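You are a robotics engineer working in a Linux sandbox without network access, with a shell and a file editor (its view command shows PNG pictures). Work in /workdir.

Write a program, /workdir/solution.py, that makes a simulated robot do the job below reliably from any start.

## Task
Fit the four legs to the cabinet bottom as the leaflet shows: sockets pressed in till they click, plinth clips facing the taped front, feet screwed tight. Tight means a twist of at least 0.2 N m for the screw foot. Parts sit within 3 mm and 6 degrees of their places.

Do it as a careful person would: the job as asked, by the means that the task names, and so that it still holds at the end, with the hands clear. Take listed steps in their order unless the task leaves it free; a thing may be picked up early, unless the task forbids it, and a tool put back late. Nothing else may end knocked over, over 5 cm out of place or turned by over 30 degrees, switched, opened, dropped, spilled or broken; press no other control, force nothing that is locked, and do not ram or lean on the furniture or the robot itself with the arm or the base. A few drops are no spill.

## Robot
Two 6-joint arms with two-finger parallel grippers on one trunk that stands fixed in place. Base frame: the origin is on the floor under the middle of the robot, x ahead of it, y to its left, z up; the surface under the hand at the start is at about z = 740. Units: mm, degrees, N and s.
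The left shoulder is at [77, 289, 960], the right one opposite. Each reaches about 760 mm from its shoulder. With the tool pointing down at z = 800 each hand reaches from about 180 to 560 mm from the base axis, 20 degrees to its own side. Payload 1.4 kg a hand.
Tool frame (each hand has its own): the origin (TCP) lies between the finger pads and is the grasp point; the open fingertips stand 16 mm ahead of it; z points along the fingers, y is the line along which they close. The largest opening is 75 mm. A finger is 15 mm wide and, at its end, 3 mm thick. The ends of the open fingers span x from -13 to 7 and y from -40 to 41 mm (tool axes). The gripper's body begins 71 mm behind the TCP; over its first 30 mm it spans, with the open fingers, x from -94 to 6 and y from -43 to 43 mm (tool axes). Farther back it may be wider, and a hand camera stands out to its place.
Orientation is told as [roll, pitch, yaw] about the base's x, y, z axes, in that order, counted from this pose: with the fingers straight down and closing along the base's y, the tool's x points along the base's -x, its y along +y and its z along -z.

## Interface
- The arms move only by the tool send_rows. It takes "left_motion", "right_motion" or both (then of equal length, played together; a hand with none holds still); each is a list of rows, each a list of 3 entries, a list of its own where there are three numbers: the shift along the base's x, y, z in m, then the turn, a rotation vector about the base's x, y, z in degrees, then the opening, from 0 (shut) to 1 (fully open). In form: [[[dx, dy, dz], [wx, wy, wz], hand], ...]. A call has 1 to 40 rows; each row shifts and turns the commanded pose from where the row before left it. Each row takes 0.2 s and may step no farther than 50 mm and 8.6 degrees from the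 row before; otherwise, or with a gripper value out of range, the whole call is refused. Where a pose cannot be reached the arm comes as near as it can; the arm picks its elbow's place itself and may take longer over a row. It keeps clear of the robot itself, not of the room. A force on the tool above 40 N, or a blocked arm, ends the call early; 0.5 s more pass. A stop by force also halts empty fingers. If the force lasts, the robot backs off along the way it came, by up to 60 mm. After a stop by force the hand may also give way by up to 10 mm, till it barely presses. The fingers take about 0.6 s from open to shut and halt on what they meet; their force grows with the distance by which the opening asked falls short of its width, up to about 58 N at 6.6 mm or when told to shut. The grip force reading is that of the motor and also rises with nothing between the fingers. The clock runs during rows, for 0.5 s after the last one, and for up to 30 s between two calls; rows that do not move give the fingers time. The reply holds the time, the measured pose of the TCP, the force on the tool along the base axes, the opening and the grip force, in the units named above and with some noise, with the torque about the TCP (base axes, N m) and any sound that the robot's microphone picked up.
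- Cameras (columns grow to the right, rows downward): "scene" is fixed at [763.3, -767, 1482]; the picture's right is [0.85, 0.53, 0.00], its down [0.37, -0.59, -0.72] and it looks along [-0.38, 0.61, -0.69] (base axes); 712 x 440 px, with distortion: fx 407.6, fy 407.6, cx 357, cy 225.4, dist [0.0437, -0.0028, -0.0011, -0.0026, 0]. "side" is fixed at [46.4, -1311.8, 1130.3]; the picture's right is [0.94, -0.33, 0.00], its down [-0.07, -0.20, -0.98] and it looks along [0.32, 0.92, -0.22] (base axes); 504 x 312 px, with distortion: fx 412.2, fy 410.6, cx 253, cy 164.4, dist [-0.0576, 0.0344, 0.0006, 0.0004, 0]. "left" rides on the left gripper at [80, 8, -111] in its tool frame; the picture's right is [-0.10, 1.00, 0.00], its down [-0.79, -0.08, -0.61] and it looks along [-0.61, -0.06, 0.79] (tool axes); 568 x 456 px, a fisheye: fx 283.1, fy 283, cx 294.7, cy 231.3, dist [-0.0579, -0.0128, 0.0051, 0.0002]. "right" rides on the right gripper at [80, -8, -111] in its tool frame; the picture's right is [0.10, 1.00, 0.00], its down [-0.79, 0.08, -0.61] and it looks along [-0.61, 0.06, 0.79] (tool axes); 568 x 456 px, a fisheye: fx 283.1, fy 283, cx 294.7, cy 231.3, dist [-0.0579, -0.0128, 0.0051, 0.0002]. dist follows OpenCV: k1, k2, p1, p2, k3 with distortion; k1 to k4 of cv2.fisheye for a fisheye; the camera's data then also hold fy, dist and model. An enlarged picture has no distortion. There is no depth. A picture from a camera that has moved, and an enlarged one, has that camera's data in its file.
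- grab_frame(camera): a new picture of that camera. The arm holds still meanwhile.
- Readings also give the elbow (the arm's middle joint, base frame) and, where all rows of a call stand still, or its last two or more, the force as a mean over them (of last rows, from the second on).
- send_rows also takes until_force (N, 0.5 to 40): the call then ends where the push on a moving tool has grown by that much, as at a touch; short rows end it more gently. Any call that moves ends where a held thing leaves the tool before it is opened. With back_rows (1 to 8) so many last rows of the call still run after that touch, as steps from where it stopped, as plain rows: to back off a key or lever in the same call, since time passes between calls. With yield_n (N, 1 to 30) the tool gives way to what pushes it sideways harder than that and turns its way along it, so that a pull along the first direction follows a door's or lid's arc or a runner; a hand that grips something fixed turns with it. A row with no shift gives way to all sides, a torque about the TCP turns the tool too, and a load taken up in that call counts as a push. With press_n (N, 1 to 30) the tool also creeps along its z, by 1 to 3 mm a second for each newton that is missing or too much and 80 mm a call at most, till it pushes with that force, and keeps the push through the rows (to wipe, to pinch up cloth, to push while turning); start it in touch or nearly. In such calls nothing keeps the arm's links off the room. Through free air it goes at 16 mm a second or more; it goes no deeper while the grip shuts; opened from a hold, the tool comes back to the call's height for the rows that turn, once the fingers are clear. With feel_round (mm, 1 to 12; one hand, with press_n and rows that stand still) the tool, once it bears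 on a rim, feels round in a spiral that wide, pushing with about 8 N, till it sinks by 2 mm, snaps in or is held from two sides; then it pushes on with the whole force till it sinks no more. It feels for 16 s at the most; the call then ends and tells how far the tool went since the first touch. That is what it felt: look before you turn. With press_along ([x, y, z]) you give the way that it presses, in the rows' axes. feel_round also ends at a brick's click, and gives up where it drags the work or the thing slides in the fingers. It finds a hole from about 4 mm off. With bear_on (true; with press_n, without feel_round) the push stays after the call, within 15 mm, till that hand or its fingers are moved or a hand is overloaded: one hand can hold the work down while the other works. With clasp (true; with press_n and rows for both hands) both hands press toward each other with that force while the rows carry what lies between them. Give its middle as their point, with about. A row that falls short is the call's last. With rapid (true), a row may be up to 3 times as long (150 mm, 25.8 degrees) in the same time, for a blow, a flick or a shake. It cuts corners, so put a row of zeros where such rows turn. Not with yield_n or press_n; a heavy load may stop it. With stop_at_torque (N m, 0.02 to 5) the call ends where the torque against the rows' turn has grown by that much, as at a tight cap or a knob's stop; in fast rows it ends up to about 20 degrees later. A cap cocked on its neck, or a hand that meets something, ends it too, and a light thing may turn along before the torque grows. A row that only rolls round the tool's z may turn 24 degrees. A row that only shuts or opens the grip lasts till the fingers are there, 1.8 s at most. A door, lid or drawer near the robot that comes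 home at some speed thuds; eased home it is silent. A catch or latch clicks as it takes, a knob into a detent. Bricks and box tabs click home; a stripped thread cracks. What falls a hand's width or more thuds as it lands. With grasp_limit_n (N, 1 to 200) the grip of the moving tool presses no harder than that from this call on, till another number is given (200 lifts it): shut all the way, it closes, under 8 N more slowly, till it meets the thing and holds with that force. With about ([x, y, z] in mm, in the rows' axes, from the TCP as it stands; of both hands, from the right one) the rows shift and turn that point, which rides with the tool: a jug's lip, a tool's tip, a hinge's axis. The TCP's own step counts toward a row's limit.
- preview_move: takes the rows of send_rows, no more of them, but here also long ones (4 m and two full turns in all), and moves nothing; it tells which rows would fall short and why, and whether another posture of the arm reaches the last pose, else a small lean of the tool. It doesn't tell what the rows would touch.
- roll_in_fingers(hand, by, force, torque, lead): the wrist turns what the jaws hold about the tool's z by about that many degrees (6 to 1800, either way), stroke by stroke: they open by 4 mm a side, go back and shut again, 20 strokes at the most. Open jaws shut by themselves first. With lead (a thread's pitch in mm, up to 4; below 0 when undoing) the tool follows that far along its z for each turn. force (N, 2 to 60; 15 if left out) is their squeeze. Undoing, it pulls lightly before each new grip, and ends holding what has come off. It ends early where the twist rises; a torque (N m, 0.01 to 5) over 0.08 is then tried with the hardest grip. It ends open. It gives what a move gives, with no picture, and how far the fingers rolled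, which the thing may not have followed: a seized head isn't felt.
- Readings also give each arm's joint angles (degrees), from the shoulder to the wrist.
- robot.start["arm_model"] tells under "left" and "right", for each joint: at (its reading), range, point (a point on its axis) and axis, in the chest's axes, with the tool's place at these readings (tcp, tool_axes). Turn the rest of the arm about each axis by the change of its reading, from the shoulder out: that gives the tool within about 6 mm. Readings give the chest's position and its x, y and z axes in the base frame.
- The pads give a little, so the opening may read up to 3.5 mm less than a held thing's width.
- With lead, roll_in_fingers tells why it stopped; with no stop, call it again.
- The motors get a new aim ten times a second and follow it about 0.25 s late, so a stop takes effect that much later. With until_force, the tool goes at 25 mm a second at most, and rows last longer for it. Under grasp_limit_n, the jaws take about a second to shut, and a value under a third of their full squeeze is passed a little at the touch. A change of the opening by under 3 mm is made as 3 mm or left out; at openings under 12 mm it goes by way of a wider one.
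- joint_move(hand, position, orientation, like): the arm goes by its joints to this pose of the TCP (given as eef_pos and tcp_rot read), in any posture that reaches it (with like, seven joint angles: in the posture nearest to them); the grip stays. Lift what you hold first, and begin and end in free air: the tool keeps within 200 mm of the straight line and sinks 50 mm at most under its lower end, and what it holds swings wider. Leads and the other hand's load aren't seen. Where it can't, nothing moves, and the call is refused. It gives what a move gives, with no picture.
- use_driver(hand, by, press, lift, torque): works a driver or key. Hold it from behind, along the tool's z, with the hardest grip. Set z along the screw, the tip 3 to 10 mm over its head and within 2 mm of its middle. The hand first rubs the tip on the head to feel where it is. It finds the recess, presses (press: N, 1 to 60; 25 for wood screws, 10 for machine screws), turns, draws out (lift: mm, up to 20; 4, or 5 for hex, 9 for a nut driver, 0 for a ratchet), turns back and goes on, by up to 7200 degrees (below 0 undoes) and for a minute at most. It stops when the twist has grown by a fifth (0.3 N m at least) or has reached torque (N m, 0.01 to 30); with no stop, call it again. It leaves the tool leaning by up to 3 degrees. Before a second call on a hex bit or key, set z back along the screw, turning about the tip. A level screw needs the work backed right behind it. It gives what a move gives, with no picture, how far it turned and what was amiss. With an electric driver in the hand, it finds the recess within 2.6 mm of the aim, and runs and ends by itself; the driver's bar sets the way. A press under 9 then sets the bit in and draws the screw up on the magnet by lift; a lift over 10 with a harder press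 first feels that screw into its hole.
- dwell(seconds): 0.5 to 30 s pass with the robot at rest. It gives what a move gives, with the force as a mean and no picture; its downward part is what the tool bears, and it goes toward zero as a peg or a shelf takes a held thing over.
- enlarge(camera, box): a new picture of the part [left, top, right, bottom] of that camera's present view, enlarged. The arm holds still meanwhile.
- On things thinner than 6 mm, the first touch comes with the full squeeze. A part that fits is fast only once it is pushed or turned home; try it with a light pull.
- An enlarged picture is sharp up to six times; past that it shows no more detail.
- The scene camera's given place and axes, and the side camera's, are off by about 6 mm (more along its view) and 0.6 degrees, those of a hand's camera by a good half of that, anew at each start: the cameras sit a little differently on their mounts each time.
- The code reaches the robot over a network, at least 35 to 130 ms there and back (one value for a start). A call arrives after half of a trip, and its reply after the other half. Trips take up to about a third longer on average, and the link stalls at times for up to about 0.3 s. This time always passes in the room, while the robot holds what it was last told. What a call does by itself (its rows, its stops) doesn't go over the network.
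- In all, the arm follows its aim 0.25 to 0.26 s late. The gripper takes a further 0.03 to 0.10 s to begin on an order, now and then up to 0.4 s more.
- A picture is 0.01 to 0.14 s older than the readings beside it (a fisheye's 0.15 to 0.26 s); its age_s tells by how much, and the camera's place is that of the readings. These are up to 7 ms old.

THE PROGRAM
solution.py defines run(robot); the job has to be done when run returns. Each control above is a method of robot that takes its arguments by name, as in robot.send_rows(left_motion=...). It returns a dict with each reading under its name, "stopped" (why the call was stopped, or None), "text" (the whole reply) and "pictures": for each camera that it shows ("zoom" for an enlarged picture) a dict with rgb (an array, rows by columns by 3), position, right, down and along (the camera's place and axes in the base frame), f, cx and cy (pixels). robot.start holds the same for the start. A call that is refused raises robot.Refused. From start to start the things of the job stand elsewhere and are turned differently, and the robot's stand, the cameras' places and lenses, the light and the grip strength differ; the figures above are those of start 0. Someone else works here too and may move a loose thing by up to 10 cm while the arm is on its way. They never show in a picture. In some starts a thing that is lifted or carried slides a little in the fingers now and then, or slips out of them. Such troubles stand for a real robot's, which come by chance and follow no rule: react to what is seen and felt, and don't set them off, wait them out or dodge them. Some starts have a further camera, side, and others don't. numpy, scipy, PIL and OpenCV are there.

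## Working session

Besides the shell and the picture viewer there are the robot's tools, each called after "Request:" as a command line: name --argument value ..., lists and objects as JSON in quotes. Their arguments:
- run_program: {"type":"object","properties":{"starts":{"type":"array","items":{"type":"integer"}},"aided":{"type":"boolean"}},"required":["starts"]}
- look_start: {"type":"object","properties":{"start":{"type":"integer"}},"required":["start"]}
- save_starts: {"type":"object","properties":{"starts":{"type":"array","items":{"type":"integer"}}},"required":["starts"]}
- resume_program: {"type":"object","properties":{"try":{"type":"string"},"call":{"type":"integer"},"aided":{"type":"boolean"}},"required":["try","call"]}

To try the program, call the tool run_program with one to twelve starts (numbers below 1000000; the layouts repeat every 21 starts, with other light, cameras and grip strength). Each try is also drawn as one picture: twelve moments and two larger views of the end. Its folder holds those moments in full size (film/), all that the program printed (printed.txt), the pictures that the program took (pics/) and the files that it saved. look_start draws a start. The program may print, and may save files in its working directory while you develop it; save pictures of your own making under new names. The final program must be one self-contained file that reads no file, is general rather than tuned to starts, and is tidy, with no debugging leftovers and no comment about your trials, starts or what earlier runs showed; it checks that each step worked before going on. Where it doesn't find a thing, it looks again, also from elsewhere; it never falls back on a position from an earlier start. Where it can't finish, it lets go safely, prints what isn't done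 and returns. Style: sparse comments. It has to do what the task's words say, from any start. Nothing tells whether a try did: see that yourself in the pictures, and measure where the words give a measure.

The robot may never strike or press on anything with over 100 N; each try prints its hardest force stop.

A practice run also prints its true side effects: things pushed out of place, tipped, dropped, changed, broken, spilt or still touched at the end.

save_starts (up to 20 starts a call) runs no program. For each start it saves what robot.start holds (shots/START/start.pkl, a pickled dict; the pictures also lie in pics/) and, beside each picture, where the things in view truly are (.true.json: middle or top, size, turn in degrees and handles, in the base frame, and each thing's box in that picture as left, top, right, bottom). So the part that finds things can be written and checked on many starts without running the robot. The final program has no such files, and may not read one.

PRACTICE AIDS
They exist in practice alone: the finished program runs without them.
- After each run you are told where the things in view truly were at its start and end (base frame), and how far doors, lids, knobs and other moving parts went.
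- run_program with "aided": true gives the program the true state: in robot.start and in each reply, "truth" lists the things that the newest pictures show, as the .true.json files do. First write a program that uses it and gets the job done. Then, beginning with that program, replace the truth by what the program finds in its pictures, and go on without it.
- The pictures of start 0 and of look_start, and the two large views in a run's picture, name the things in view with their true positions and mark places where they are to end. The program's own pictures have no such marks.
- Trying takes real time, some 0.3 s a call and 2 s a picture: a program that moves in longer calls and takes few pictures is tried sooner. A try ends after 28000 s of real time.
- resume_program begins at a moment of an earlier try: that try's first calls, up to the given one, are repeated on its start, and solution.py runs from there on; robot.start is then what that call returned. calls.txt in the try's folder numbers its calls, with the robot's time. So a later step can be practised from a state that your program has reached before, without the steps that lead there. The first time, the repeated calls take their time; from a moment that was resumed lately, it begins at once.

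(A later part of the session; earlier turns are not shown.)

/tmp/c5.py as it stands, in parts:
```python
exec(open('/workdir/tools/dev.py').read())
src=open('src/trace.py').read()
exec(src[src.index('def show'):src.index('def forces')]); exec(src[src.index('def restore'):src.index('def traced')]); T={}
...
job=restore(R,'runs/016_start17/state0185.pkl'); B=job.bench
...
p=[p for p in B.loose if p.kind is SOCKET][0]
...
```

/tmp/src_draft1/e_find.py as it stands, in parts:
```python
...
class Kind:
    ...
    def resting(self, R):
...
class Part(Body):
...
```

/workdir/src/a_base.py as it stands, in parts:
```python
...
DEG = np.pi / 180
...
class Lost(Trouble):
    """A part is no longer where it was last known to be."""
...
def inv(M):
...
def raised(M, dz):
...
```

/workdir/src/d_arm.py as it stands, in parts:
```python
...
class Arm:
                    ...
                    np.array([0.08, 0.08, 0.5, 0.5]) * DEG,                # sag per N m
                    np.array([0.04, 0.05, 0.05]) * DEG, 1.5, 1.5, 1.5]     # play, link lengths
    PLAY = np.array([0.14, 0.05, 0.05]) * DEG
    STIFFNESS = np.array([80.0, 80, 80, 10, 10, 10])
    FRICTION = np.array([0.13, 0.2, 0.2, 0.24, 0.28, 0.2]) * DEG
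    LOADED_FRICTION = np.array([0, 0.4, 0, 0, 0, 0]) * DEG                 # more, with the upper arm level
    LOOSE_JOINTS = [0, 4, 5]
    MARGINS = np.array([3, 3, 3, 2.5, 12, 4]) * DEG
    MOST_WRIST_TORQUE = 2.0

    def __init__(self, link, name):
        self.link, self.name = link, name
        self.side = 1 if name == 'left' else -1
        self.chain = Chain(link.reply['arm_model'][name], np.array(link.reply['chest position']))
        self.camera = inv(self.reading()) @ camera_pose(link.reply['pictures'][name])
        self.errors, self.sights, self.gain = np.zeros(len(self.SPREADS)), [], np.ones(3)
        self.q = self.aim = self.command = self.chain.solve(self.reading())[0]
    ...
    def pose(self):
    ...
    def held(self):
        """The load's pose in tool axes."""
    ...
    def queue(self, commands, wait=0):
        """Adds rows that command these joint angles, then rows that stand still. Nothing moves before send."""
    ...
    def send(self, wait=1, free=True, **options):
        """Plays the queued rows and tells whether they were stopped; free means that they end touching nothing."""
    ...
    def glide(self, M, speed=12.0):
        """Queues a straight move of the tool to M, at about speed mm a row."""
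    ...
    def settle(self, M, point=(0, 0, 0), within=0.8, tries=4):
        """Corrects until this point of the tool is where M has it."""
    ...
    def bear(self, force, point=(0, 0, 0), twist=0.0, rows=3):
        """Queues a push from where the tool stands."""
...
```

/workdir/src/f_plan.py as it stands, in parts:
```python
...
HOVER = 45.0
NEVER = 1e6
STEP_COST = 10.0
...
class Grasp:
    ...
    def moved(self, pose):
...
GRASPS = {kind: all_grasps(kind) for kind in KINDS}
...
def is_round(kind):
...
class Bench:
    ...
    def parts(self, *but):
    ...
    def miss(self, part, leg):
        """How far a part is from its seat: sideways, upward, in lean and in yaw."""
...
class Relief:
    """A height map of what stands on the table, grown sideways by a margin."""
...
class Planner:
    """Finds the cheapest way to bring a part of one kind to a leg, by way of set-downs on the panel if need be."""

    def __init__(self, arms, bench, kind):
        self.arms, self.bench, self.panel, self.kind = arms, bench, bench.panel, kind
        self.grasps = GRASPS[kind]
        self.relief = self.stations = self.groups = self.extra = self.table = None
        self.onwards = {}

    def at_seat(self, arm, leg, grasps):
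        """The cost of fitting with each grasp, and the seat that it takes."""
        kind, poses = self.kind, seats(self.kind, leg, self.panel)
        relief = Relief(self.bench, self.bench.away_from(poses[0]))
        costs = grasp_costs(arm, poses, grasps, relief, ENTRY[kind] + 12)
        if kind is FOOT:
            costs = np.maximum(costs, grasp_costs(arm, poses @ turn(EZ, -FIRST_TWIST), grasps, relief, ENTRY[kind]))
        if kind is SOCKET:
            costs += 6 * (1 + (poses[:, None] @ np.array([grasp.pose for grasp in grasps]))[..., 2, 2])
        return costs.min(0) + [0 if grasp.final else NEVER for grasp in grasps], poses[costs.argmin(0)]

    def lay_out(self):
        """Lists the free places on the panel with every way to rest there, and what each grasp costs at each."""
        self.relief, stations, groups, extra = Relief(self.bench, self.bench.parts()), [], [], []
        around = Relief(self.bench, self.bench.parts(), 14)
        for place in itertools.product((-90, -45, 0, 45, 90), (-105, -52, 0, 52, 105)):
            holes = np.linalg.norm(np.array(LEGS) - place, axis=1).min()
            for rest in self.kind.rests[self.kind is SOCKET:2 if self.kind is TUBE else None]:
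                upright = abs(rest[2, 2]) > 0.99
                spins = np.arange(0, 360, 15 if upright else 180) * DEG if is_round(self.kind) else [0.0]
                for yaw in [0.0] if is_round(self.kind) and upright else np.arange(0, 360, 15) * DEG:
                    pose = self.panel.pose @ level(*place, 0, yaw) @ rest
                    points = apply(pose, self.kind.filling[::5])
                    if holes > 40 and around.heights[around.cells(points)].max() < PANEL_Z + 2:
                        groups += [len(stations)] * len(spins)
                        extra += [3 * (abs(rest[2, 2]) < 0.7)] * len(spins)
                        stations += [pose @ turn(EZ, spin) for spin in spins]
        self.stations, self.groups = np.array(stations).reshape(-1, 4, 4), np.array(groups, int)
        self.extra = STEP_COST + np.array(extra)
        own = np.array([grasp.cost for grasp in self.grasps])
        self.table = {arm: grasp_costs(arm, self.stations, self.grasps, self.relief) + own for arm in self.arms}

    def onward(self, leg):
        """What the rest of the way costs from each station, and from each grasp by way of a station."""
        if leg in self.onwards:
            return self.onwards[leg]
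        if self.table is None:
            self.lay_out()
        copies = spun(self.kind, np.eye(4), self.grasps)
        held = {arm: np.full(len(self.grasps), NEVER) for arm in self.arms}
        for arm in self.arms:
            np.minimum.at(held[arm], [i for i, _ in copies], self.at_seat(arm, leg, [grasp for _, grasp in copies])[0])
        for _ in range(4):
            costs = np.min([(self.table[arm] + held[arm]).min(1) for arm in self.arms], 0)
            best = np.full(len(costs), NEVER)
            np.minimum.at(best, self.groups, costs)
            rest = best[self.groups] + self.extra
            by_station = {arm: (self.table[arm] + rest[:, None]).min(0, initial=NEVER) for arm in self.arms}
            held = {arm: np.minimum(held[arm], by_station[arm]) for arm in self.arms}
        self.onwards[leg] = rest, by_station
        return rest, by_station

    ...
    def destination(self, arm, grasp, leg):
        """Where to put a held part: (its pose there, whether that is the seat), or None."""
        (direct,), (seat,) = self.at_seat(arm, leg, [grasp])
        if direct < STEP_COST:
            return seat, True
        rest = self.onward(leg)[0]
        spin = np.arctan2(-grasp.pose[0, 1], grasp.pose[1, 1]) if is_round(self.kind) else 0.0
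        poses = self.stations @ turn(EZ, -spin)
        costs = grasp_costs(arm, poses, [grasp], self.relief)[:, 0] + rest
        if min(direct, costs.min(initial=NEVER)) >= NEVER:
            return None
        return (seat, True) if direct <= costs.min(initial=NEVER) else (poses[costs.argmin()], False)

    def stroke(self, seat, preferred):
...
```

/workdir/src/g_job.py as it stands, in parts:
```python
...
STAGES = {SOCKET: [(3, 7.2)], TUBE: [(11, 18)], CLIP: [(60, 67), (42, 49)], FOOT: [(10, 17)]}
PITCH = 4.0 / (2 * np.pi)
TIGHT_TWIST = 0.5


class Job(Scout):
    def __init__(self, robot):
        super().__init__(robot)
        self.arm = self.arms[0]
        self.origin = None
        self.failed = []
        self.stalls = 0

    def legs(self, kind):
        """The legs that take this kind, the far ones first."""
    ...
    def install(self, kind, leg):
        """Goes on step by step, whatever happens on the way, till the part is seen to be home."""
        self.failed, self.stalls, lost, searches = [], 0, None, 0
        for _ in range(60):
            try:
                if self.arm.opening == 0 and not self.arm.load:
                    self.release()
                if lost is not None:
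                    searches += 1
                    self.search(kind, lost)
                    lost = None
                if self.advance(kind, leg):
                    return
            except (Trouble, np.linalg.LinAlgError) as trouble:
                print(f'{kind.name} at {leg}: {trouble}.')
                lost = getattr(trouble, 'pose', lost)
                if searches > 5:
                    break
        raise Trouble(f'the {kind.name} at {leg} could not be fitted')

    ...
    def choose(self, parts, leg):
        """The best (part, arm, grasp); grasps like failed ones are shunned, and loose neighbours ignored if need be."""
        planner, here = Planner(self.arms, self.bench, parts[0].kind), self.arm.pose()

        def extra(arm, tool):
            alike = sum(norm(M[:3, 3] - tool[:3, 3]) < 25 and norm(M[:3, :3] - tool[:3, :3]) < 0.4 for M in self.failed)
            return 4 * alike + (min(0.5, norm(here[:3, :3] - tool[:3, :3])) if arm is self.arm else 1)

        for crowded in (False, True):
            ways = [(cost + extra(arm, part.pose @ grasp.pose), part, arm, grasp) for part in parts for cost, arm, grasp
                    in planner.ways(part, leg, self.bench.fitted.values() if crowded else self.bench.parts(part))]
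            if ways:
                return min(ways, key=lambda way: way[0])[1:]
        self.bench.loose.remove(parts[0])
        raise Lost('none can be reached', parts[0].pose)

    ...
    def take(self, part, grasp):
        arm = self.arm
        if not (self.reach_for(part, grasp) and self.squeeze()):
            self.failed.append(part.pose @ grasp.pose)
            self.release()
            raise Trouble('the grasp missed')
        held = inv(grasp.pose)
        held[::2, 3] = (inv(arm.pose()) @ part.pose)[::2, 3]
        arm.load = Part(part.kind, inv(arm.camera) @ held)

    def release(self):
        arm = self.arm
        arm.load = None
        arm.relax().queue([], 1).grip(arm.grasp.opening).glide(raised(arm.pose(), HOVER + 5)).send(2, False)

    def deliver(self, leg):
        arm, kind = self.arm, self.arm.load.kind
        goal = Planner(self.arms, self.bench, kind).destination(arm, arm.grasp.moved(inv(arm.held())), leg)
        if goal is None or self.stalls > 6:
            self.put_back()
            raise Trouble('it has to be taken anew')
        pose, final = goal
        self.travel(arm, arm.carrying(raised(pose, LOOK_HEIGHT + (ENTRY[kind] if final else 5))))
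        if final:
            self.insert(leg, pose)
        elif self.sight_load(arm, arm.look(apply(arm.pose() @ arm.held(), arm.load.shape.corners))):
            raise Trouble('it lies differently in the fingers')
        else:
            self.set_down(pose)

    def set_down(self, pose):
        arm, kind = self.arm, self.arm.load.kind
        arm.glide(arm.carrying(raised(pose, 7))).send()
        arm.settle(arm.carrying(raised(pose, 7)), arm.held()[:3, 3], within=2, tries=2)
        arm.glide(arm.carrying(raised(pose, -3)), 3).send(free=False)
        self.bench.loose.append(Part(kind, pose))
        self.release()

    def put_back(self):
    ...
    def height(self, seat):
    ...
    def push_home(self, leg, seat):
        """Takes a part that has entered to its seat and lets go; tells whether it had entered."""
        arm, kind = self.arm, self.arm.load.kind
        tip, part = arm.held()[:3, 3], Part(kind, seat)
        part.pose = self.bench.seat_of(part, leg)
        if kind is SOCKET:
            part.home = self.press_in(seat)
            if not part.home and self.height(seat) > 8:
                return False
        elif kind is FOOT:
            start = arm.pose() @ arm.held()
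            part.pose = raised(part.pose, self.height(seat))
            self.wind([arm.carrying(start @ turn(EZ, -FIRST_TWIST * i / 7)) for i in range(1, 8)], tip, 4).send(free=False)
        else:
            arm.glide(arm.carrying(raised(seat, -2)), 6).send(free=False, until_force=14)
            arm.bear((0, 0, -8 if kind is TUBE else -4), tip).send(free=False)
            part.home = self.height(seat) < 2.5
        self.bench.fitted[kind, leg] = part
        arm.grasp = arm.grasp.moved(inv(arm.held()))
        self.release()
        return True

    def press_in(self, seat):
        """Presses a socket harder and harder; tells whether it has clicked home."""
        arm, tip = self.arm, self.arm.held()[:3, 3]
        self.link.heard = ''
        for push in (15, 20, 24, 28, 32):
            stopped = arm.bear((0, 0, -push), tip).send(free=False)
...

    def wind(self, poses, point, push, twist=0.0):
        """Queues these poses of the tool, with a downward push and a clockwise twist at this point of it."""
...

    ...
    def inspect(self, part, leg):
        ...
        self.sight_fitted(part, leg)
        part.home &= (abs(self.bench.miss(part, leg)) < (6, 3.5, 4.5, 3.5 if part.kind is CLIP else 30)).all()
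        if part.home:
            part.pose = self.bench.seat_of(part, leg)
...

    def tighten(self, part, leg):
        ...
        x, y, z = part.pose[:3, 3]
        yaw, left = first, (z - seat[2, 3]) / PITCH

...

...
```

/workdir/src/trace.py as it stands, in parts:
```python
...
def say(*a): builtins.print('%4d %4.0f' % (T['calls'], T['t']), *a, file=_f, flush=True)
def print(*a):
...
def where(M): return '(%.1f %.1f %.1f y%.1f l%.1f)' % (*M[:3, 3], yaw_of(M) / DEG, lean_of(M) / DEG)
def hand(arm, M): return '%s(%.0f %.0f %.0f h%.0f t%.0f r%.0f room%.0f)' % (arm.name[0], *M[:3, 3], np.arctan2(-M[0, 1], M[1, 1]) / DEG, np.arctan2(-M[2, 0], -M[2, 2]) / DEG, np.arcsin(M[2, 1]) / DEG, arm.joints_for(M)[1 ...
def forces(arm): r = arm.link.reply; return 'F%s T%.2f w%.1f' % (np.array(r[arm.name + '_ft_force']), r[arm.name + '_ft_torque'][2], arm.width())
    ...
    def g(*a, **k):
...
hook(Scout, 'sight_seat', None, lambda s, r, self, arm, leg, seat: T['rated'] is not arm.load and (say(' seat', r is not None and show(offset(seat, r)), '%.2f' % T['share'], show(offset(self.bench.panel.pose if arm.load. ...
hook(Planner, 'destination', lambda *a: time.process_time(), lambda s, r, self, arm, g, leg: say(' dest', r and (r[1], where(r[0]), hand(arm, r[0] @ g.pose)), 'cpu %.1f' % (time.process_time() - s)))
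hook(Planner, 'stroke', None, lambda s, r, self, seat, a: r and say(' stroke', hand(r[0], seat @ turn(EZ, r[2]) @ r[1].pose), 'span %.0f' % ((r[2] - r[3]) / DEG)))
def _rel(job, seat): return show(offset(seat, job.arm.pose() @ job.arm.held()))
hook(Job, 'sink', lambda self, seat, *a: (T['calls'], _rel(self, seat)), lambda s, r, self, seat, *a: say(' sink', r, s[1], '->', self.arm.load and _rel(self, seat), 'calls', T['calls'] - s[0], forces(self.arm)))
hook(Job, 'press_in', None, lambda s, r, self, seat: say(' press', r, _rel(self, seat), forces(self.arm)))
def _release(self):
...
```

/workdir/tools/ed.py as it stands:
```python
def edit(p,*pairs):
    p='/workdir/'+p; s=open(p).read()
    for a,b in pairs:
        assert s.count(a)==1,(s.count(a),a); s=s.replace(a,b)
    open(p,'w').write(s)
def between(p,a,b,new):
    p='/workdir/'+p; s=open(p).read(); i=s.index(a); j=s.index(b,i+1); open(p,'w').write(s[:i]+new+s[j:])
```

View /workdir/v/c1.png

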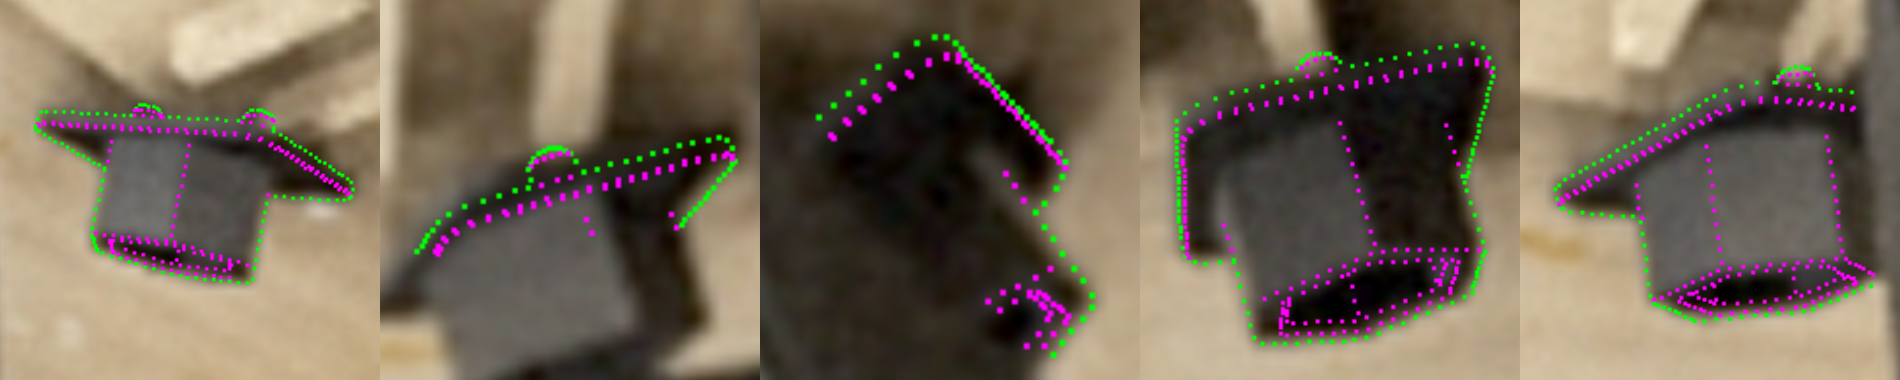

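```bash
cd /workdir; python3 - <<'EOF'
exec(open('tools/ed.py').read())
edit('src/f_plan.py',
('''    """Finds the cheapest way to bring a part of one kind to a leg, by way of set-downs on the panel if need be."""

    def __init__(self, arms, bench, kind):
        self.arms, self.bench, self.panel, self.kind = arms, bench, bench.panel, kind
        self.grasps = GRASPS[kind]
        self.relief = self.stations = self.groups = self.extra = self.table = None
''','''    """Finds the cheapest way to bring a part of one kind to a leg, by way of set-downs on the panel if need be.

    As a last resort a part is set down in the attitude of one of the given poses, and left to settle.
    """

    def __init__(self, arms, bench, kind, attitudes=()):
        self.arms, self.bench, self.panel, self.kind = arms, bench, bench.panel, kind
        self.grasps = GRASPS[kind]
        self.rests = [(rest, True) for rest in kind.rests[kind is SOCKET:2 if kind is TUBE else None]]
        self.rests += [(kind.resting(pose[:3, :3]), False) for pose in attitudes if not is_round(kind)]
        self.relief = self.stations = self.groups = self.steady = self.table = None
'''),
("self.relief, stations, groups, extra = Relief(self.bench, self.bench.parts()), [], [], []","self.relief, stations, groups, steadies = Relief(self.bench, self.bench.parts()), [], [], []"),
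("""            for rest in self.kind.rests[self.kind is SOCKET:2 if self.kind is TUBE else None]:
                upright = abs(rest[2, 2]) > 0.99
                spins = np.arange(0, 360, 15 if upright else 180) * DEG if is_round(self.kind) else [0.0]
""","""            for rest, steady in self.rests:
                upright = abs(rest[2, 2]) > 0.99
                spins = np.arange(0, 360, 15 if upright and is_round(self.kind) else 360 if self.kind is CLIP else 180) * DEG
"""),
("extra += [3 * (abs(rest[2, 2]) < 0.7)] * len(spins)","steadies += [steady] * len(spins)"),
("        self.extra = STEP_COST + np.array(extra)\n","        self.steady = np.array(steadies, bool)\n"),
("rest = best[self.groups] + self.extra","rest = best[self.groups] + STEP_COST + 3 * (abs(self.stations[:, 2, 2]) < 0.7) + 25 * ~self.steady"),
('''"""Where to put a held part: (its pose there, whether that is the seat), or None."""''','''"""Where to put a held part: (its pose there, whether that is the seat, whether it will stay so), or None."""'''),
("            return seat, True\n","            return seat, True, True\n"),
("        return (seat, True) if direct <= costs.min(initial=NEVER) else (poses[costs.argmin()], False)\n",
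"""        if direct <= costs.min(initial=NEVER):
            return seat, True, True
        return poses[costs.argmin()], False, self.steady[costs.argmin()]
"""))
edit('src/g_job.py',
("""        planner, here = Planner(self.arms, self.bench, parts[0].kind), self.arm.pose()
""","""        here = self.arm.pose()
"""),
("""        for crowded in (False, True):
""","""        for unsteady, crowded in ((False, False), (True, False), (True, True)):
            planner = Planner(self.arms, self.bench, parts[0].kind, [part.pose for part in parts if unsteady])
"""),
("""        goal = Planner(self.arms, self.bench, kind).destination(arm, arm.grasp.moved(inv(arm.held())), leg)
""","""        planner = Planner(self.arms, self.bench, kind, [self.origin[0] @ arm.held()])
        goal = planner.destination(arm, arm.grasp.moved(inv(arm.held())), leg)
"""),
("        pose, final = goal\n","        pose, final, steady = goal\n"),
("""        else:
            self.set_down(pose)

    def set_down(self, pose):
""","""        else:
            self.set_down(pose, steady)

    def set_down(self, pose, steady=True):
"""),
("""        self.bench.loose.append(Part(kind, pose))
        self.release()
""","""        if steady:
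            self.bench.loose.append(Part(kind, pose))
        self.release()
        if not steady:
            raise Lost('it was left to settle', pose)
"""),
(".glide(raised(arm.pose(), HOVER + 5)).send(2, False)",".glide(raised(arm.pose(), HOVER + 5)).send(2)"),
("""        self.stalls = 0

    def legs""","""        self.stalls = self.presses = 0

    def legs"""),
("self.failed, self.stalls, lost, searches = [], 0, None, 0","self.failed, self.stalls, self.presses, lost, searches = [], 0, 0, None, 0"),
("""        arm.load = Part(part.kind, inv(arm.camera) @ held)
""","""        arm.load = Part(part.kind, inv(arm.camera) @ held)
        self.link.heard = ''
"""),
("""            part.home = self.press_in(seat)
            if not part.home and self.height(seat) > 8:
                return False
""","""            clicked = self.press_in()
            if not clicked and self.height(seat) > 8:
                return False
            # One that was home already can't click again.
            self.presses += 1
            part.home = clicked or self.presses > 2
            self.failed.append(arm.pose())
"""),
("6).send(free=False, until_force=14)","6).send(free=False)"),
("""        part.home &= (abs(self.bench.miss(part, leg)) < (6, 3.5, 4.5, 3.5 if part.kind is CLIP else 30)).all()
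""","""        limits = (6, 5 if part.kind is FOOT else 3.5, 4.5, 3.5 if part.kind is CLIP else 30)
        part.home &= (abs(self.bench.miss(part, leg)) < limits).all()
"""),
("yaw, left = first, (z - seat[2, 3]) / PITCH","yaw, left = first, min(z - seat[2, 3], THREAD_LENGTH) / PITCH"),
("PITCH = 4.0 / (2 * np.pi)\n","PITCH = 4.0 / (2 * np.pi)\nTHREAD_LENGTH = 16.0\n"))
between('src/g_job.py',"    def press_in","    def wind",'''    def press_in(self):
        """Presses a socket harder and harder, easing off in between; tells whether it has clicked home."""
        arm, tip = self.arm, self.arm.held()[:3, 3]
        for push in (22, 28, 33):
            arm.bear((0, 0, -push), tip, rows=4).queue([], 3).bear((0, 0, -3), tip).send(2, False)
            if 'snap' in self.link.heard or 'click' in self.link.heard:
                return True
        return False

''')
edit('src/d_arm.py',("MOST_WRIST_TORQUE = 2.0","MOST_WRIST_TORQUE = 2.4"))
edit('src/trace.py',("lambda s, r, self, seat: say(' press', r, _rel(self, seat), forces(self.arm))","lambda s, r, self: say(' press', r, self.arm.load and where(inv(self.bench.panel.pose) @ self.arm.pose() @ self.arm.held()), forces(self.arm))"),
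("r and (r[1], where(r[0])","r and (r[1], r[2], where(r[0])"))
EOF
cat > /tmp/c7.py <<'EOF'
exec(open('/tmp/c5.py').read().split("for arm in job.arms")[0]); leg=(92,-104)
t=time.process_time(); part,arm,g=job.choose([p],leg); print(hand(arm,p.pose@g.pose),time.process_time()-t)
t=time.process_time(); P=Planner(job.arms,B,SOCKET,[p.pose]); d=P.destination(arm,g,leg); print(d[1:],where(d[0]),hand(arm,d[0]@g.pose),time.process_time()-t)
EOF
python3 /tmp/c7.py | tail -2; sed -n 1,200p tools/fake.py
```

```text
l(703 372 777 h-15 t53 r-13 room14) 6.235883689
(False, np.False_) (431.7 -29.1 772.9 y25.9 l21.5) l(437 -27 797 h-62 t53 r-13 room88) 3.3253316669999995
"""A crude stand-in robot: ray-cast pictures, kinematic arms, floors under held parts."""
import os,sys,copy
os.environ.setdefault('OMP_NUM_THREADS','1'); os.environ.setdefault('OPENBLAS_NUM_THREADS','1')
exec(open('/workdir/tools/dev.py').read())
cv2.setNumThreads(1)
COL={'black':(34,34,36),'grey':(105,108,112),'orange':(230,110,25),'white':(235,235,235),None:(20,20,20)}
class Refused(Exception): pass
def cast(shape,eye,rays):
    t=rays@(shape.centre-eye); near=np.flatnonzero((np.linalg.norm(eye+rays*t[:,None]-shape.centre,axis=1)<shape.radius)&(t>-shape.radius))
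    T=np.full(len(near),1e9,np.float32); N=np.zeros((len(near),3),np.float32); R=rays[near].astype(np.float32)
    for a,b in zip(shape.firsts,shape.firsts[1:]+[len(shape.planes)]):
        P=shape.planes[a:b].astype(np.float32); s=R@P[:,:3].T+1e-9; tt=-(P[:,:3]@eye+P[:,3]).astype(np.float32)/s
        e=np.where(s<0,tt,-1e9); k=e.argmax(1); e=e.max(1); l=np.where(s>0,tt,1e9).min(1); hit=(e<l)&(e>1)&(e<T); T[hit]=e[hit]; N[hit]=P[k[hit],:3]
    return near,T,N
class FakeRobot:
    Refused=Refused
    def __init__(s,n,events=()):
        D,link,s.model=offline(f'runs/006_start{n}'); s.start=dict(D['start']); s.t=0; s.calls=0; s.pics=0; s.events=dict(events); s.lifts=0; s.warned={}
        s.panel=Body(PANEL,D['panel']); s.leaflet=pickle.load(open(f'runs/006_start{n}/leaflet.pkl','rb'))
        s.parts=[Part([k for k in KINDS if k.name==k0][0],M) for k0,M in pickle.load(open(f'runs/006_start{n}/parts.pkl','rb'))]
        for p in s.parts: p.leg=None; p.snapped=False; p.screw=0; p.ground=(p.middle(),p.corners()[:,2].min())
        s.A={}
        for h,a in s.model.items():
            a.cmd=a.now=a.reading(); a.w=75; a.part=None; a.tw=0; s.A[h]=a
            v=link.whole[h]; uv=np.stack(np.meshgrid(np.arange(568.),np.arange(456.)),-1).reshape(-1,1,2)
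            u=(uv[:,0]-v.centre)/v.focal; r=np.linalg.norm(u,axis=1); th=np.linspace(0,1.5,500); k=v.dist
            ang=np.interp(r,th*(1+th**2*(k[0]+th**2*(k[1]+th**2*(k[2]+th**2*k[3])))),th); a.rays=np.c_[unit(u)*np.sin(ang)[:,None],np.cos(ang)]; a.view=v
        s.rng=np.random.default_rng(1); s.heard=None
    def cam(s,a): return a.true_camera(a.now,a.play)
    def tool(s,a): return s.cam(a)@inv(a.camera)
    def reply(s,stopped=None):
        r=dict(stopped=stopped,text='',t=s.t); s.calls+=1
        if s.heard: r['heard']=s.heard; s.heard=None
        for h,a in s.A.items():
            r[h+'_eef_pos']=a.now[:3,3].round(1); r[h+'_tcp_rot']=Rotation.from_matrix(a.now[:3,:3]@TOOL_DOWN).as_euler('xyz',degrees=True).round(1)
            r[h+'_gripper_width']=a.w; r[h+'_ft_torque']=[0,0,a.tw]; r[h+'_ft_force']=[0,0,0]
        return r
    def render(s,a,rays,size):
        C=s.cam(a); eye=C[:3,3]; R=rays@C[:3,:3].T; T=np.where(R[:,2]<-.01,(TABLE_Z-eye[2])/np.minimum(R[:,2],-.01),1e5); rgb=np.tile(np.float32([185,140,90]),(len(R),1))
        L=inv(s.leaflet); e=apply(L,eye); r=R@L[:3,:3].T; t=(1.8*e[0]-e[2])/(r[:,2]-1.8*r[:,0]+1e-9); X=e+r*t[:,None]; hit=(t>0)&(t<T)&(abs(X[:,1])<210)&(X[:,2]<260); T[hit]=t[hit]; rgb[hit]=225
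        tool=s.tool(a)
        for b in [s.panel]+s.parts+[Body(FINGERS[k],tool@frame((0,k*a.w/2,0))) for k in(-1,1)]+[Body(PALM,tool)]:
            B=inv(b.pose); e=apply(B,eye); r=R@B[:3,:3].T; i,t,N=cast(b.shape,e,r); hit=t<T[i]; i,t,N=i[hit],t[hit],N[hit]; T[i]=t; N=N@b.pose[:3,:3].T
            c=np.float32(COL[b.shape.colour])*(0.68+0.4*(N@unit((.35,.25,.9))))[:,None]
            if b is s.panel:
                X=e+r[i]*t[:,None]; c[(abs(X[:,0])<50)&(abs(X[:,1]+132)<12)]=(235,225,40); c[np.hypot(abs(X[:,0])-92,abs(abs(X[:,1])-104)-16)<4]=(70,55,40)
            rgb[i]=c
        s.pics+=1; im=cv2.GaussianBlur(rgb.reshape(*size,3),(0,0),.7); return np.uint8((im+s.rng.normal(0,1.5,im.shape)).clip(0,255))
    def grab_frame(s,camera):
        a=s.A[camera]; r=s.reply(); r['pictures']={camera:dict(s.start['pictures'][camera],rgb=s.render(a,a.rays,(456,568)))}; return r
    def enlarge(s,camera,box):
        a=s.A[camera]; l,t,r,b=box; assert 0<=l<r<=568 and 0<=t<b<=456,box
        G=a.rays.reshape(456,568,3)[t:b+1,l:r+1].reshape(-1,3); u=G[:,:2]/G[:,2:]; f=400/np.ptp(u,axis=0).max(); c=200-f*(u.min(0)+u.max(0))/2
        uv=np.stack(np.meshgrid(np.arange(400.),np.arange(400.)),-1).reshape(-1,2)
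        return dict(stopped=None,text='',pictures={'zoom':dict(f=f,cx=c[0],cy=c[1],rgb=s.render(a,unit(np.c_[(uv-c)/f,np.ones(len(uv))]),(400,400)))})
    def warn(s,key,*m):
        if s.t-s.warned.get(key,-99)>8: print('  !! t%.0f'%s.t,key,*m)
        s.warned[key]=s.t
    def floor(s,p,push):
        """height of the origin at which p bears on something"""
        loc=inv(s.panel.pose)@p.pose; leg=min(LEGS,key=lambda l:norm(loc[:2,3]-l)); d=norm(loc[:2,3]-leg); k=p.kind; p.leg,was=None,p.leg
        below=[q.kind for q in s.parts if q.leg==leg and q is not p]
        if was and (push or p.pose[2,3]<PANEL_Z+SEAT_Z[k]+ENTRY[k]): leg,d,below=was,0,[SOCKET,TUBE]; loc[2,2]=1
        if d<12 and loc[2,2]>.98 and (k is SOCKET or (SOCKET if k is TUBE else TUBE) in below):
            z=PANEL_Z+SEAT_Z[k]; fits=was or d<{SOCKET:1.6,TUBE:2,CLIP:2.5,FOOT:3}[k] and (k not in(SOCKET,TUBE) or abs(wrap(yaw_of(loc),2*np.pi/k.fold))<4*DEG)
            if not fits or p.pose[2,3]>z+ENTRY[k] and not (was and push):
                if p.pose[2,3]<z+ENTRY[k]-.5: s.warn('misses',k.name,loc[:2,3]-leg,yaw_of(loc)/DEG)
                return z+ENTRY[k]
            p.leg=leg
            if k is SOCKET and push>19 and not p.snapped: p.snapped=True; s.heard='snap'
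            if k is FOOT: return z+max(0,15.5-PITCH*p.screw)
            return z+(max(3,7.8-.6*max(0,push-5)) if k is SOCKET and not p.snapped else 0)
        g=PANEL_Z if (abs(loc[:2,3])<(140,158)).all() else p.ground[1] if norm(p.middle()[:2]-p.ground[0][:2])<40 else TABLE_Z
        return p.pose[2,3]-p.corners()[:,2].min()+g
    def drop(s,p):
        f=s.floor(p,0); h=p.pose[2,3]-f
        if h>3: s.warn('drop',p.kind.name,'%.0f mm'%h)
        p.pose=raised(p.pose,-h)
        if p.leg: loc=inv(s.panel.pose)@p.pose; y=yaw_of(loc); p.pose=s.panel.pose@level(*p.leg,loc[2,3],y-wrap(y,2*np.pi/p.kind.fold) if p.kind in(SOCKET,TUBE) else y)
        else:
            def fitrest(r):
                up=p.pose[2,:3]; return abs(r[2,2]-up[2]) if is_round(p.kind) else norm(r[2,:3]-up)
            if min(map(fitrest,p.kind.rests))>.2: s.warn('unsteady',p.kind.name,p.pose[2,:3])
    def send_rows(s,left_motion=None,right_motion=None,until_force=None,stop_at_torque=None):
        h='left' if left_motion else 'right'; a=s.A[h]; rows=left_motion or right_motion; assert 1<=len(rows)<=40
        for d,w,g in rows:
            if norm(d)>.05 or norm(w)>8.6 or not 0<=g<=1: raise Refused('row')
        tw0=a.tw; stopped=None
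        for d,w,g in rows:
            s.t+=.2; a.cmd=nudge(a.cmd,np.r_[np.array(d)*1000,np.array(w)*DEG]); q,spare=a.chain.solve(a.cmd)
            if spare<-1 and not a.part or (q<a.chain.limits[:,0]-.01).any() or (q>a.chain.limits[:,1]+.01).any(): s.warn('reach',h,spare,q/DEG)
            F=np.zeros(6); p=a.part; old=a.now; want=q
            q=a.q+np.sign(q-a.q)*np.maximum(0,abs(q-a.q)-a.FRICTION); a.tw=0
            if p is not None:
                point=a.held_[:3,3]; was=p.pose
                for it in range(6):
                    a.now=a.chain.forward(q); p.pose=s.tool(a)@a.held_; J=a.jacobian(q,point); J[:3]/=1000; Cm=J@np.diag(1/a.STIFFNESS)@J.T
                    seat=p.leg; e=np.zeros(6); e[2]=(s.floor(p,F[2])-p.pose[2,3])/1000; act=[2] if e[2]>0 or F[2]>0 else []
                    if p.leg: e[:2]=(apply(s.panel.pose,(*p.leg,0))-p.pose[:3,3])[:2]/1000; act+=[0,1,3,4]; e[3:5]=np.cross(p.pose[:3,2],EZ)[:2]
                    elif act: e[:2]=(was[:2,3]-p.pose[:2,3])/1000; e[3:5]=np.cross(p.pose[:3,2],was[:3,2])[:2]; act+=[0,1,3,4]
                    dy=wrap(yaw_of(was)-yaw_of(p.pose))
                    if p.leg and p.kind is FOOT and (PITCH*(p.screw+dy)>15.5 or F[5]>0): e[5]=p.screw+dy-15.5/PITCH; act+=[5]
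                    if act:
                        dF=np.zeros(6); dF[act]=np.linalg.solve(Cm[np.ix_(act,act)],e[act]); F+=dF; q=q+J.T@dF/a.STIFFNESS
                a.now=a.chain.forward(q); p.pose=s.tool(a)@a.held_
                if p.leg and p.kind is FOOT: p.screw=max(0,p.screw+wrap(yaw_of(was)-yaw_of(p.pose))); a.tw=F[5]; p.most=max(getattr(p,'most',0),F[5])
                if F[2]>40 or norm(F[:2])>12: s.warn('force',F)
                if not p.leg and p.pose[2,3]>was[2,3]+2 and p.pose[2,3]>860 and s.events.get(s.lifts)=='slip':
                    del s.events[s.lifts]; print('  ** slip'); a.part=None; p.pose=level(*p.middle()[:2],800,1.)@p.kind.rests[1]; s.drop(p); a.w=0; stopped='the thing left the tool'
                if not p.leg and p.pose[2,3]>860 and s.events.get(s.lifts)=='slide':
                    del s.events[s.lifts]; print('  ** slide'); a.held_=frame((0,0,3))@turn(EY,9*DEG)@a.held_
            a.now=a.chain.forward(q); a.track(q); tool=s.tool(a)
            if not a.part and g>0 and s.events.get(s.lifts)=='move':
                for p in s.parts:
                    if not p.leg and norm(p.middle()-tool[:3,3])<85 and s.lifts in s.events:
                        for _ in range(99):
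                            M=nudge(p.pose,np.r_[s.rng.uniform(-70,70,2),0,0,0,.6])
                            if norm(M[:2,3]-p.pose[:2,3])>45 and all(norm(M[:2,3]-o.pose[:2,3])>80 for o in s.parts if o is not p) and norm(M[:2,3]-s.panel.pose[:2,3])>230: p.pose=M; s.drop(p); break
                        del s.events[s.lifts]; print('  ** moved',p.kind.name)
            if s.events.get(s.lifts)=='panel' and a.part:
                del s.events[s.lifts]; ch=nudge(s.panel.pose,np.r_[-25,30,0,0,0,.1])@inv(s.panel.pose); print('  ** panel moved')
                for b in [s.panel]+[p for p in s.parts if p.leg]: b.pose=ch@b.pose
            if g*75>a.w+1:
                s.t+=.4; a.w=g*75
                if a.part: s.drop(a.part); a.part=None
            elif g*75<a.w-1 and not a.part:
                s.t+=.4; wide=a.w; a.w=g*75
                for p in s.parts:
                    X=apply(inv(tool)@p.pose,p.shape.points); m=(abs(X[:,0]+3)<12)&(X[:,2]>-25)&(X[:,2]<14)&(abs(X[:,1])<wide/2+1)
                    if m.any() and np.ptp(X[m,1])>a.w:
                        a.w=np.ptp(X[m,1])-1.3; a.part=p; a.held_=inv(tool)@p.pose
                        if not p.leg: a.held_[1,3]-=(X[m,1].max()+X[m,1].min())/2; s.lifts+=1
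            pts=apply(tool,hand_points(a.w+1.5))
            for b in s.parts+[s.panel]:
                if b is not a.part and norm(b.pose[:3,3]-tool[:3,3])<400:
                    if b.shape.distance(apply(inv(b.pose),pts)).min()<-.5: s.warn('hand hits '+(b.kind.name if b is not s.panel else 'panel'),tool[:3,3])
                    if a.part and not a.part.leg and b.shape.distance(apply(inv(b.pose)@a.part.pose,a.part.kind.filling)).min()<-1.5: s.warn('load hits '+(b.kind.name if b is not s.panel else 'panel'),tool[:3,3])
            X=apply(inv(s.leaflet),pts)
            if ((1.8*X[:,0]>X[:,2])&(abs(X[:,1])<210)).any(): s.warn('leaflet/table')
            o=s.A['left' if h=='right' else 'right']
            if norm(s.tool(o)[:3,3]-tool[:3,3])<200: s.warn('other arm')
            if stop_at_torque and a.tw-tw0>stop_at_torque: stopped='torque'
            if stopped: a.cmd=a.now; break
        s.t+=.6; return s.reply(stopped)
if __name__=='__main__':
    n=int(sys.argv[1]); ev=[(int(e.split(':')[0]),e.split(':')[1]) for e in sys.argv[2:] if ':' in e]; t0=time.time()
    R=FakeRobot(n,ev)
    if 'quick' in sys.argv:
        def prepare(self):
            B=self.bench; B.panel=Body(PANEL,R.panel.pose); B.leaflet=R.leaflet; B.loose=[Part(p.kind,p.pose) for p in R.parts]; self.leaflet_finder=LeafletFinder(B.panel)
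            for a in self.arms: m=R.model[a.name]; a.errors,a.camera=m.errors,m.camera
        Scout.prepare=prepare
    OUT='/tmp/fake%d'%n; os.system(f'rm -rf {OUT}; mkdir {OUT}'); exec(open('/workdir/src/trace.py').read())
    lim=[int(e[1:]) for e in sys.argv[2:] if e[0]=='n']
    traced(R,stop=lambda k,l: lim and T['n']>lim[0])
    for p in R.parts:
        loc=inv(R.panel.pose)@p.pose
        if not p.leg or abs(loc[2,3]-SEAT_Z[p.kind])>.5 or p.kind is CLIP and abs(yaw_of(loc))>3*DEG or p.kind is FOOT and not .4<p.most<.9: print('BAD',p.kind.name,p.leg,loc[:3,3],yaw_of(loc)/DEG,getattr(p,'most',0))
    print('END',n,'sim %.0f calls %d pics %d cpu %.0f'%(R.t,R.calls,R.pics,time.time()-t0))
```

```bash
cd /workdir; (timeout 560 python3 tools/fake.py 17 quick > /tmp/f17.txt 2>&1 &  timeout 560 python3 tools/fake.py 0 quick 3:slip 6:move 9:slide > /tmp/f0.txt 2>&1; wait); tail -20 /tmp/f17.txt /tmp/f0.txt
```

```text
tail: option used in invalid context -- 2
```

```bash
cd /workdir; tail -n 20 /tmp/f17.txt; tail -n 20 /tmp/f0.txt; grep -n ">>>" /tmp/fake17/dev.txt /tmp/fake0/dev.txt
```

```text
  !! t247 force [ 7.8  9.6  0.  -2.7  2.2  0. ]
  !! t250 misses tube [ 2.1 -1.6] -179.87177733139222
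  !! t539 force [-13.6   0.8   1.8  -0.7  -3.4   1.7]
  !! t714 force [-10.2  -7.5   1.2   1.1  -3.    1.9]
  !! t914 drop foot 3 mm
  !! t923 force [11.2  6.6  6.2 -1.9  3.1  0. ]
  !! t927 drop foot 3 mm
  !! t937 force [11.   6.5  6.  -1.9  3.1  0. ]
  !! t950 force [10.8  6.4  5.9 -1.9  3.   0. ]
  !! t955 drop foot 3 mm
  !! t964 force [10.6  6.3  5.7 -1.8  3.   0. ]
  !! t968 drop foot 3 mm
  !! t978 force [10.5  6.2  5.6 -1.8  2.9  0. ]
  !! t984 drop foot 3 mm
  !! t998 force [10.4  6.1  5.4 -1.8  2.9  0. ]
  !! t1006 drop foot 3 mm
All four legs are fitted.
BAD foot (92, 104) [ 92. 104.  82.] 164.88219082591712 2.539059460201636
BAD foot (-92, 104) [-92. 104.  82.] -150.5060728503819 1.7014141646874923
END 17 sim 1024 calls 343 pics 56 cpu 109
  !! t125 misses tube [ 2.1 -0.9] -60.30749327331565
  !! t125 force [-12.    4.5  -2.5  -1.5  -3.9   0. ]
  ** moved tube
  !! t204 load hits socket [375.2 136.6 823.5]
  !! t226 load hits socket [374.8 137.9 817.3]
  !! t227 force [-14.3   9.1  -1.8  -2.1  -3.3   0. ]
  !! t375 load hits socket [381.  138.7 800. ]
  !! t376 load hits tube [378.3 140.9 794.5]
  !! t377 hand hits socket [376.8 141.8 791.7]
  !! t377 hand hits tube [376.8 141.8 791.7]
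  !! t378 drop clip 15 mm
OUT OF PATIENCE
Not done: clip at (92, -104), foot at (-92, -104), foot at (92, -104), foot at (-92, 104), foot at (92, 104)
BAD clip None [  94.5 -106.4    0.4] 0.11141268420453145 0
BAD foot None [ 25.9 432.3   0.2] 89.3729679610104 0
BAD foot None [119.7 327.9  -9.4] -167.153456610853 0
BAD foot None [-77.1 317.2  -8.7] -169.43841868031691 0
BAD foot None [-113.9  492.9  -18.4] 179.497840220585 0
BAD tube None [  89.4 -101.2   96.4] -2.7310509698427956 0
END 0 sim 689 calls 360 pics 125 cpu 126
/tmp/fake17/dev.txt:11:  12   20 >>>   !! t21 force [12.7 -1.9 42.3 -1.2 -1.8  0. ]
/tmp/fake17/dev.txt:83:  96  190 >>>   !! t191 force [-15.5   5.1   0.   -1.3  -4.1   0. ]
/tmp/fake17/dev.txt:84:  96  190 >>>   !! t191 misses tube [-1.  -2.1] 179.61096824696455
/tmp/fake17/dev.txt:109: 129  247 >>>   !! t247 force [ 7.8  9.6  0.  -2.7  2.2  0. ]
/tmp/fake17/dev.txt:110: 131  250 >>>   !! t250 misses tube [ 2.1 -1.6] -179.87177733139222
/tmp/fake17/dev.txt:222: 248  534 >>>   !! t539 force [-13.6   0.8   1.8  -0.7  -3.4   1.7]
/tmp/fake17/dev.txt:288: 306  708 >>>   !! t714 force [-10.2  -7.5   1.2   1.1  -3.    1.9]
/tmp/fake17/dev.txt:356: 375  913 >>>   !! t914 drop foot 3 mm
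/tmp/fake17/dev.txt:359: 376  921 >>>   !! t923 force [11.2  6.6  6.2 -1.9  3.1  0. ]
/tmp/fake17/dev.txt:361: 377  927 >>>   !! t927 drop foot 3 mm
/tmp/fake17/dev.txt:364: 378  934 >>>   !! t937 force [11.   6.5  6.  -1.9  3.1  0. ]
/tmp/fake17/dev.txt:368: 380  948 >>>   !! t950 force [10.8  6.4  5.9 -1.9  3.   0. ]
/tmp/fake17/dev.txt:370: 381  954 >>>   !! t955 drop foot 3 mm
/tmp/fake17/dev.txt:373: 382  962 >>>   !! t964 force [10.6  6.3  5.7 -1.8  3.   0. ]
/tmp/fake17/dev.txt:375: 383  967 >>>   !! t968 drop foot 3 mm
/tmp/fake17/dev.txt:378: 384  975 >>>   !! t978 force [10.5  6.2  5.6 -1.8  2.9  0. ]
/tmp/fake17/dev.txt:381: 386  984 >>>   !! t984 drop foot 3 mm
/tmp/fake17/dev.txt:384: 387  991 >>>   !! t998 force [10.4  6.1  5.4 -1.8  2.9  0. ]
/tmp/fake17/dev.txt:386: 389 1006 >>>   !! t1006 drop foot 3 mm
/tmp/fake17/dev.txt:395: 395 1024 >>> All four legs are fitted.
/tmp/fake17/dev.txt:397: 395 1024 >>> BAD foot (92, 104) [ 92. 104.  82.] 164.88219082591712 2.539059460201636
/tmp/fake17/dev.txt:398: 395 1024 >>> BAD foot (-92, 104) [-92. 104.  82.] -150.5060728503819 1.7014141646874923
/tmp/fake17/dev.txt:399: 395 1024 >>> END 17 sim 1024 calls 343 pics 56 cpu 109
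/tmp/fake0/dev.txt:25:  25   45 >>>   !! t45 force [  9.3 -10.2  56.   -2.1  -3.2   0. ]
/tmp/fake0/dev.txt:67:  70  124 >>>   !! t125 misses tube [ 2.1 -0.9] -60.30749327331565
/tmp/fake0/dev.txt:68:  70  124 >>>   !! t125 force [-12.    4.5  -2.5  -1.5  -3.9   0. ]
/tmp/fake0/dev.txt:86:  93  164 >>>   ** moved tube
/tmp/fake0/dev.txt:88:  95  167 >>> tube at (92, -104): it is not where it was.
/tmp/fake0/dev.txt:99: 116  203 >>>   !! t204 load hits socket [375.2 136.6 823.5]
/tmp/fake0/dev.txt:106: 127  225 >>>   !! t226 load hits socket [374.8 137.9 817.3]
/tmp/fake0/dev.txt:108: 128  227 >>>   !! t227 force [-14.3   9.1  -1.8  -2.1  -3.3   0. ]
/tmp/fake0/dev.txt:173: 210  374 >>>   !! t375 load hits socket [381.  138.7 800. ]
/tmp/fake0/dev.txt:174: 211  376 >>>   !! t376 load hits tube [378.3 140.9 794.5]
/tmp/fake0/dev.txt:175: 211  376 >>>   !! t377 hand hits socket [376.8 141.8 791.7]
/tmp/fake0/dev.txt:176: 211  376 >>>   !! t377 hand hits tube [376.8 141.8 791.7]
/tmp/fake0/dev.txt:178: 212  377 >>>   !! t378 drop clip 15 mm
/tmp/fake0/dev.txt:180: 214  381 >>> clip at (92, -104): none can be reached.
/tmp/fake0/dev.txt:190: 321  558 >>> clip at (92, -104): none is in sight.
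/tmp/fake0/dev.txt:197: 395  684 >>> OUT OF PATIENCE
/tmp/fake0/dev.txt:199: 396  689 >>> Not done: clip at (92, -104), foot at (-92, -104), foot at (92, -104), foot at (-92, 104), foot at (92, 104)
/tmp/fake0/dev.txt:201: 396  689 >>> BAD clip None [  94.5 -106.4    0.4] 0.11141268420453145 0
/tmp/fake0/dev.txt:202: 396  689 >>> BAD foot None [ 25.9 432.3   0.2] 89.3729679610104 0
/tmp/fake0/dev.txt:203: 396  689 >>> BAD foot None [119.7 327.9  -9.4] -167.153456610853 0
/tmp/fake0/dev.txt:204: 396  689 >>> BAD foot None [-77.1 317.2  -8.7] -169.43841868031691 0
/tmp/fake0/dev.txt:205: 396  689 >>> BAD foot None [-113.9  492.9  -18.4] 179.497840220585 0
/tmp/fake0/dev.txt:206: 396  689 >>> BAD tube None [  89.4 -101.2   96.4] -2.7310509698427956 0
/tmp/fake0/dev.txt:207: 396  689 >>> END 0 sim 689 calls 360 pics 125 cpu 126
```

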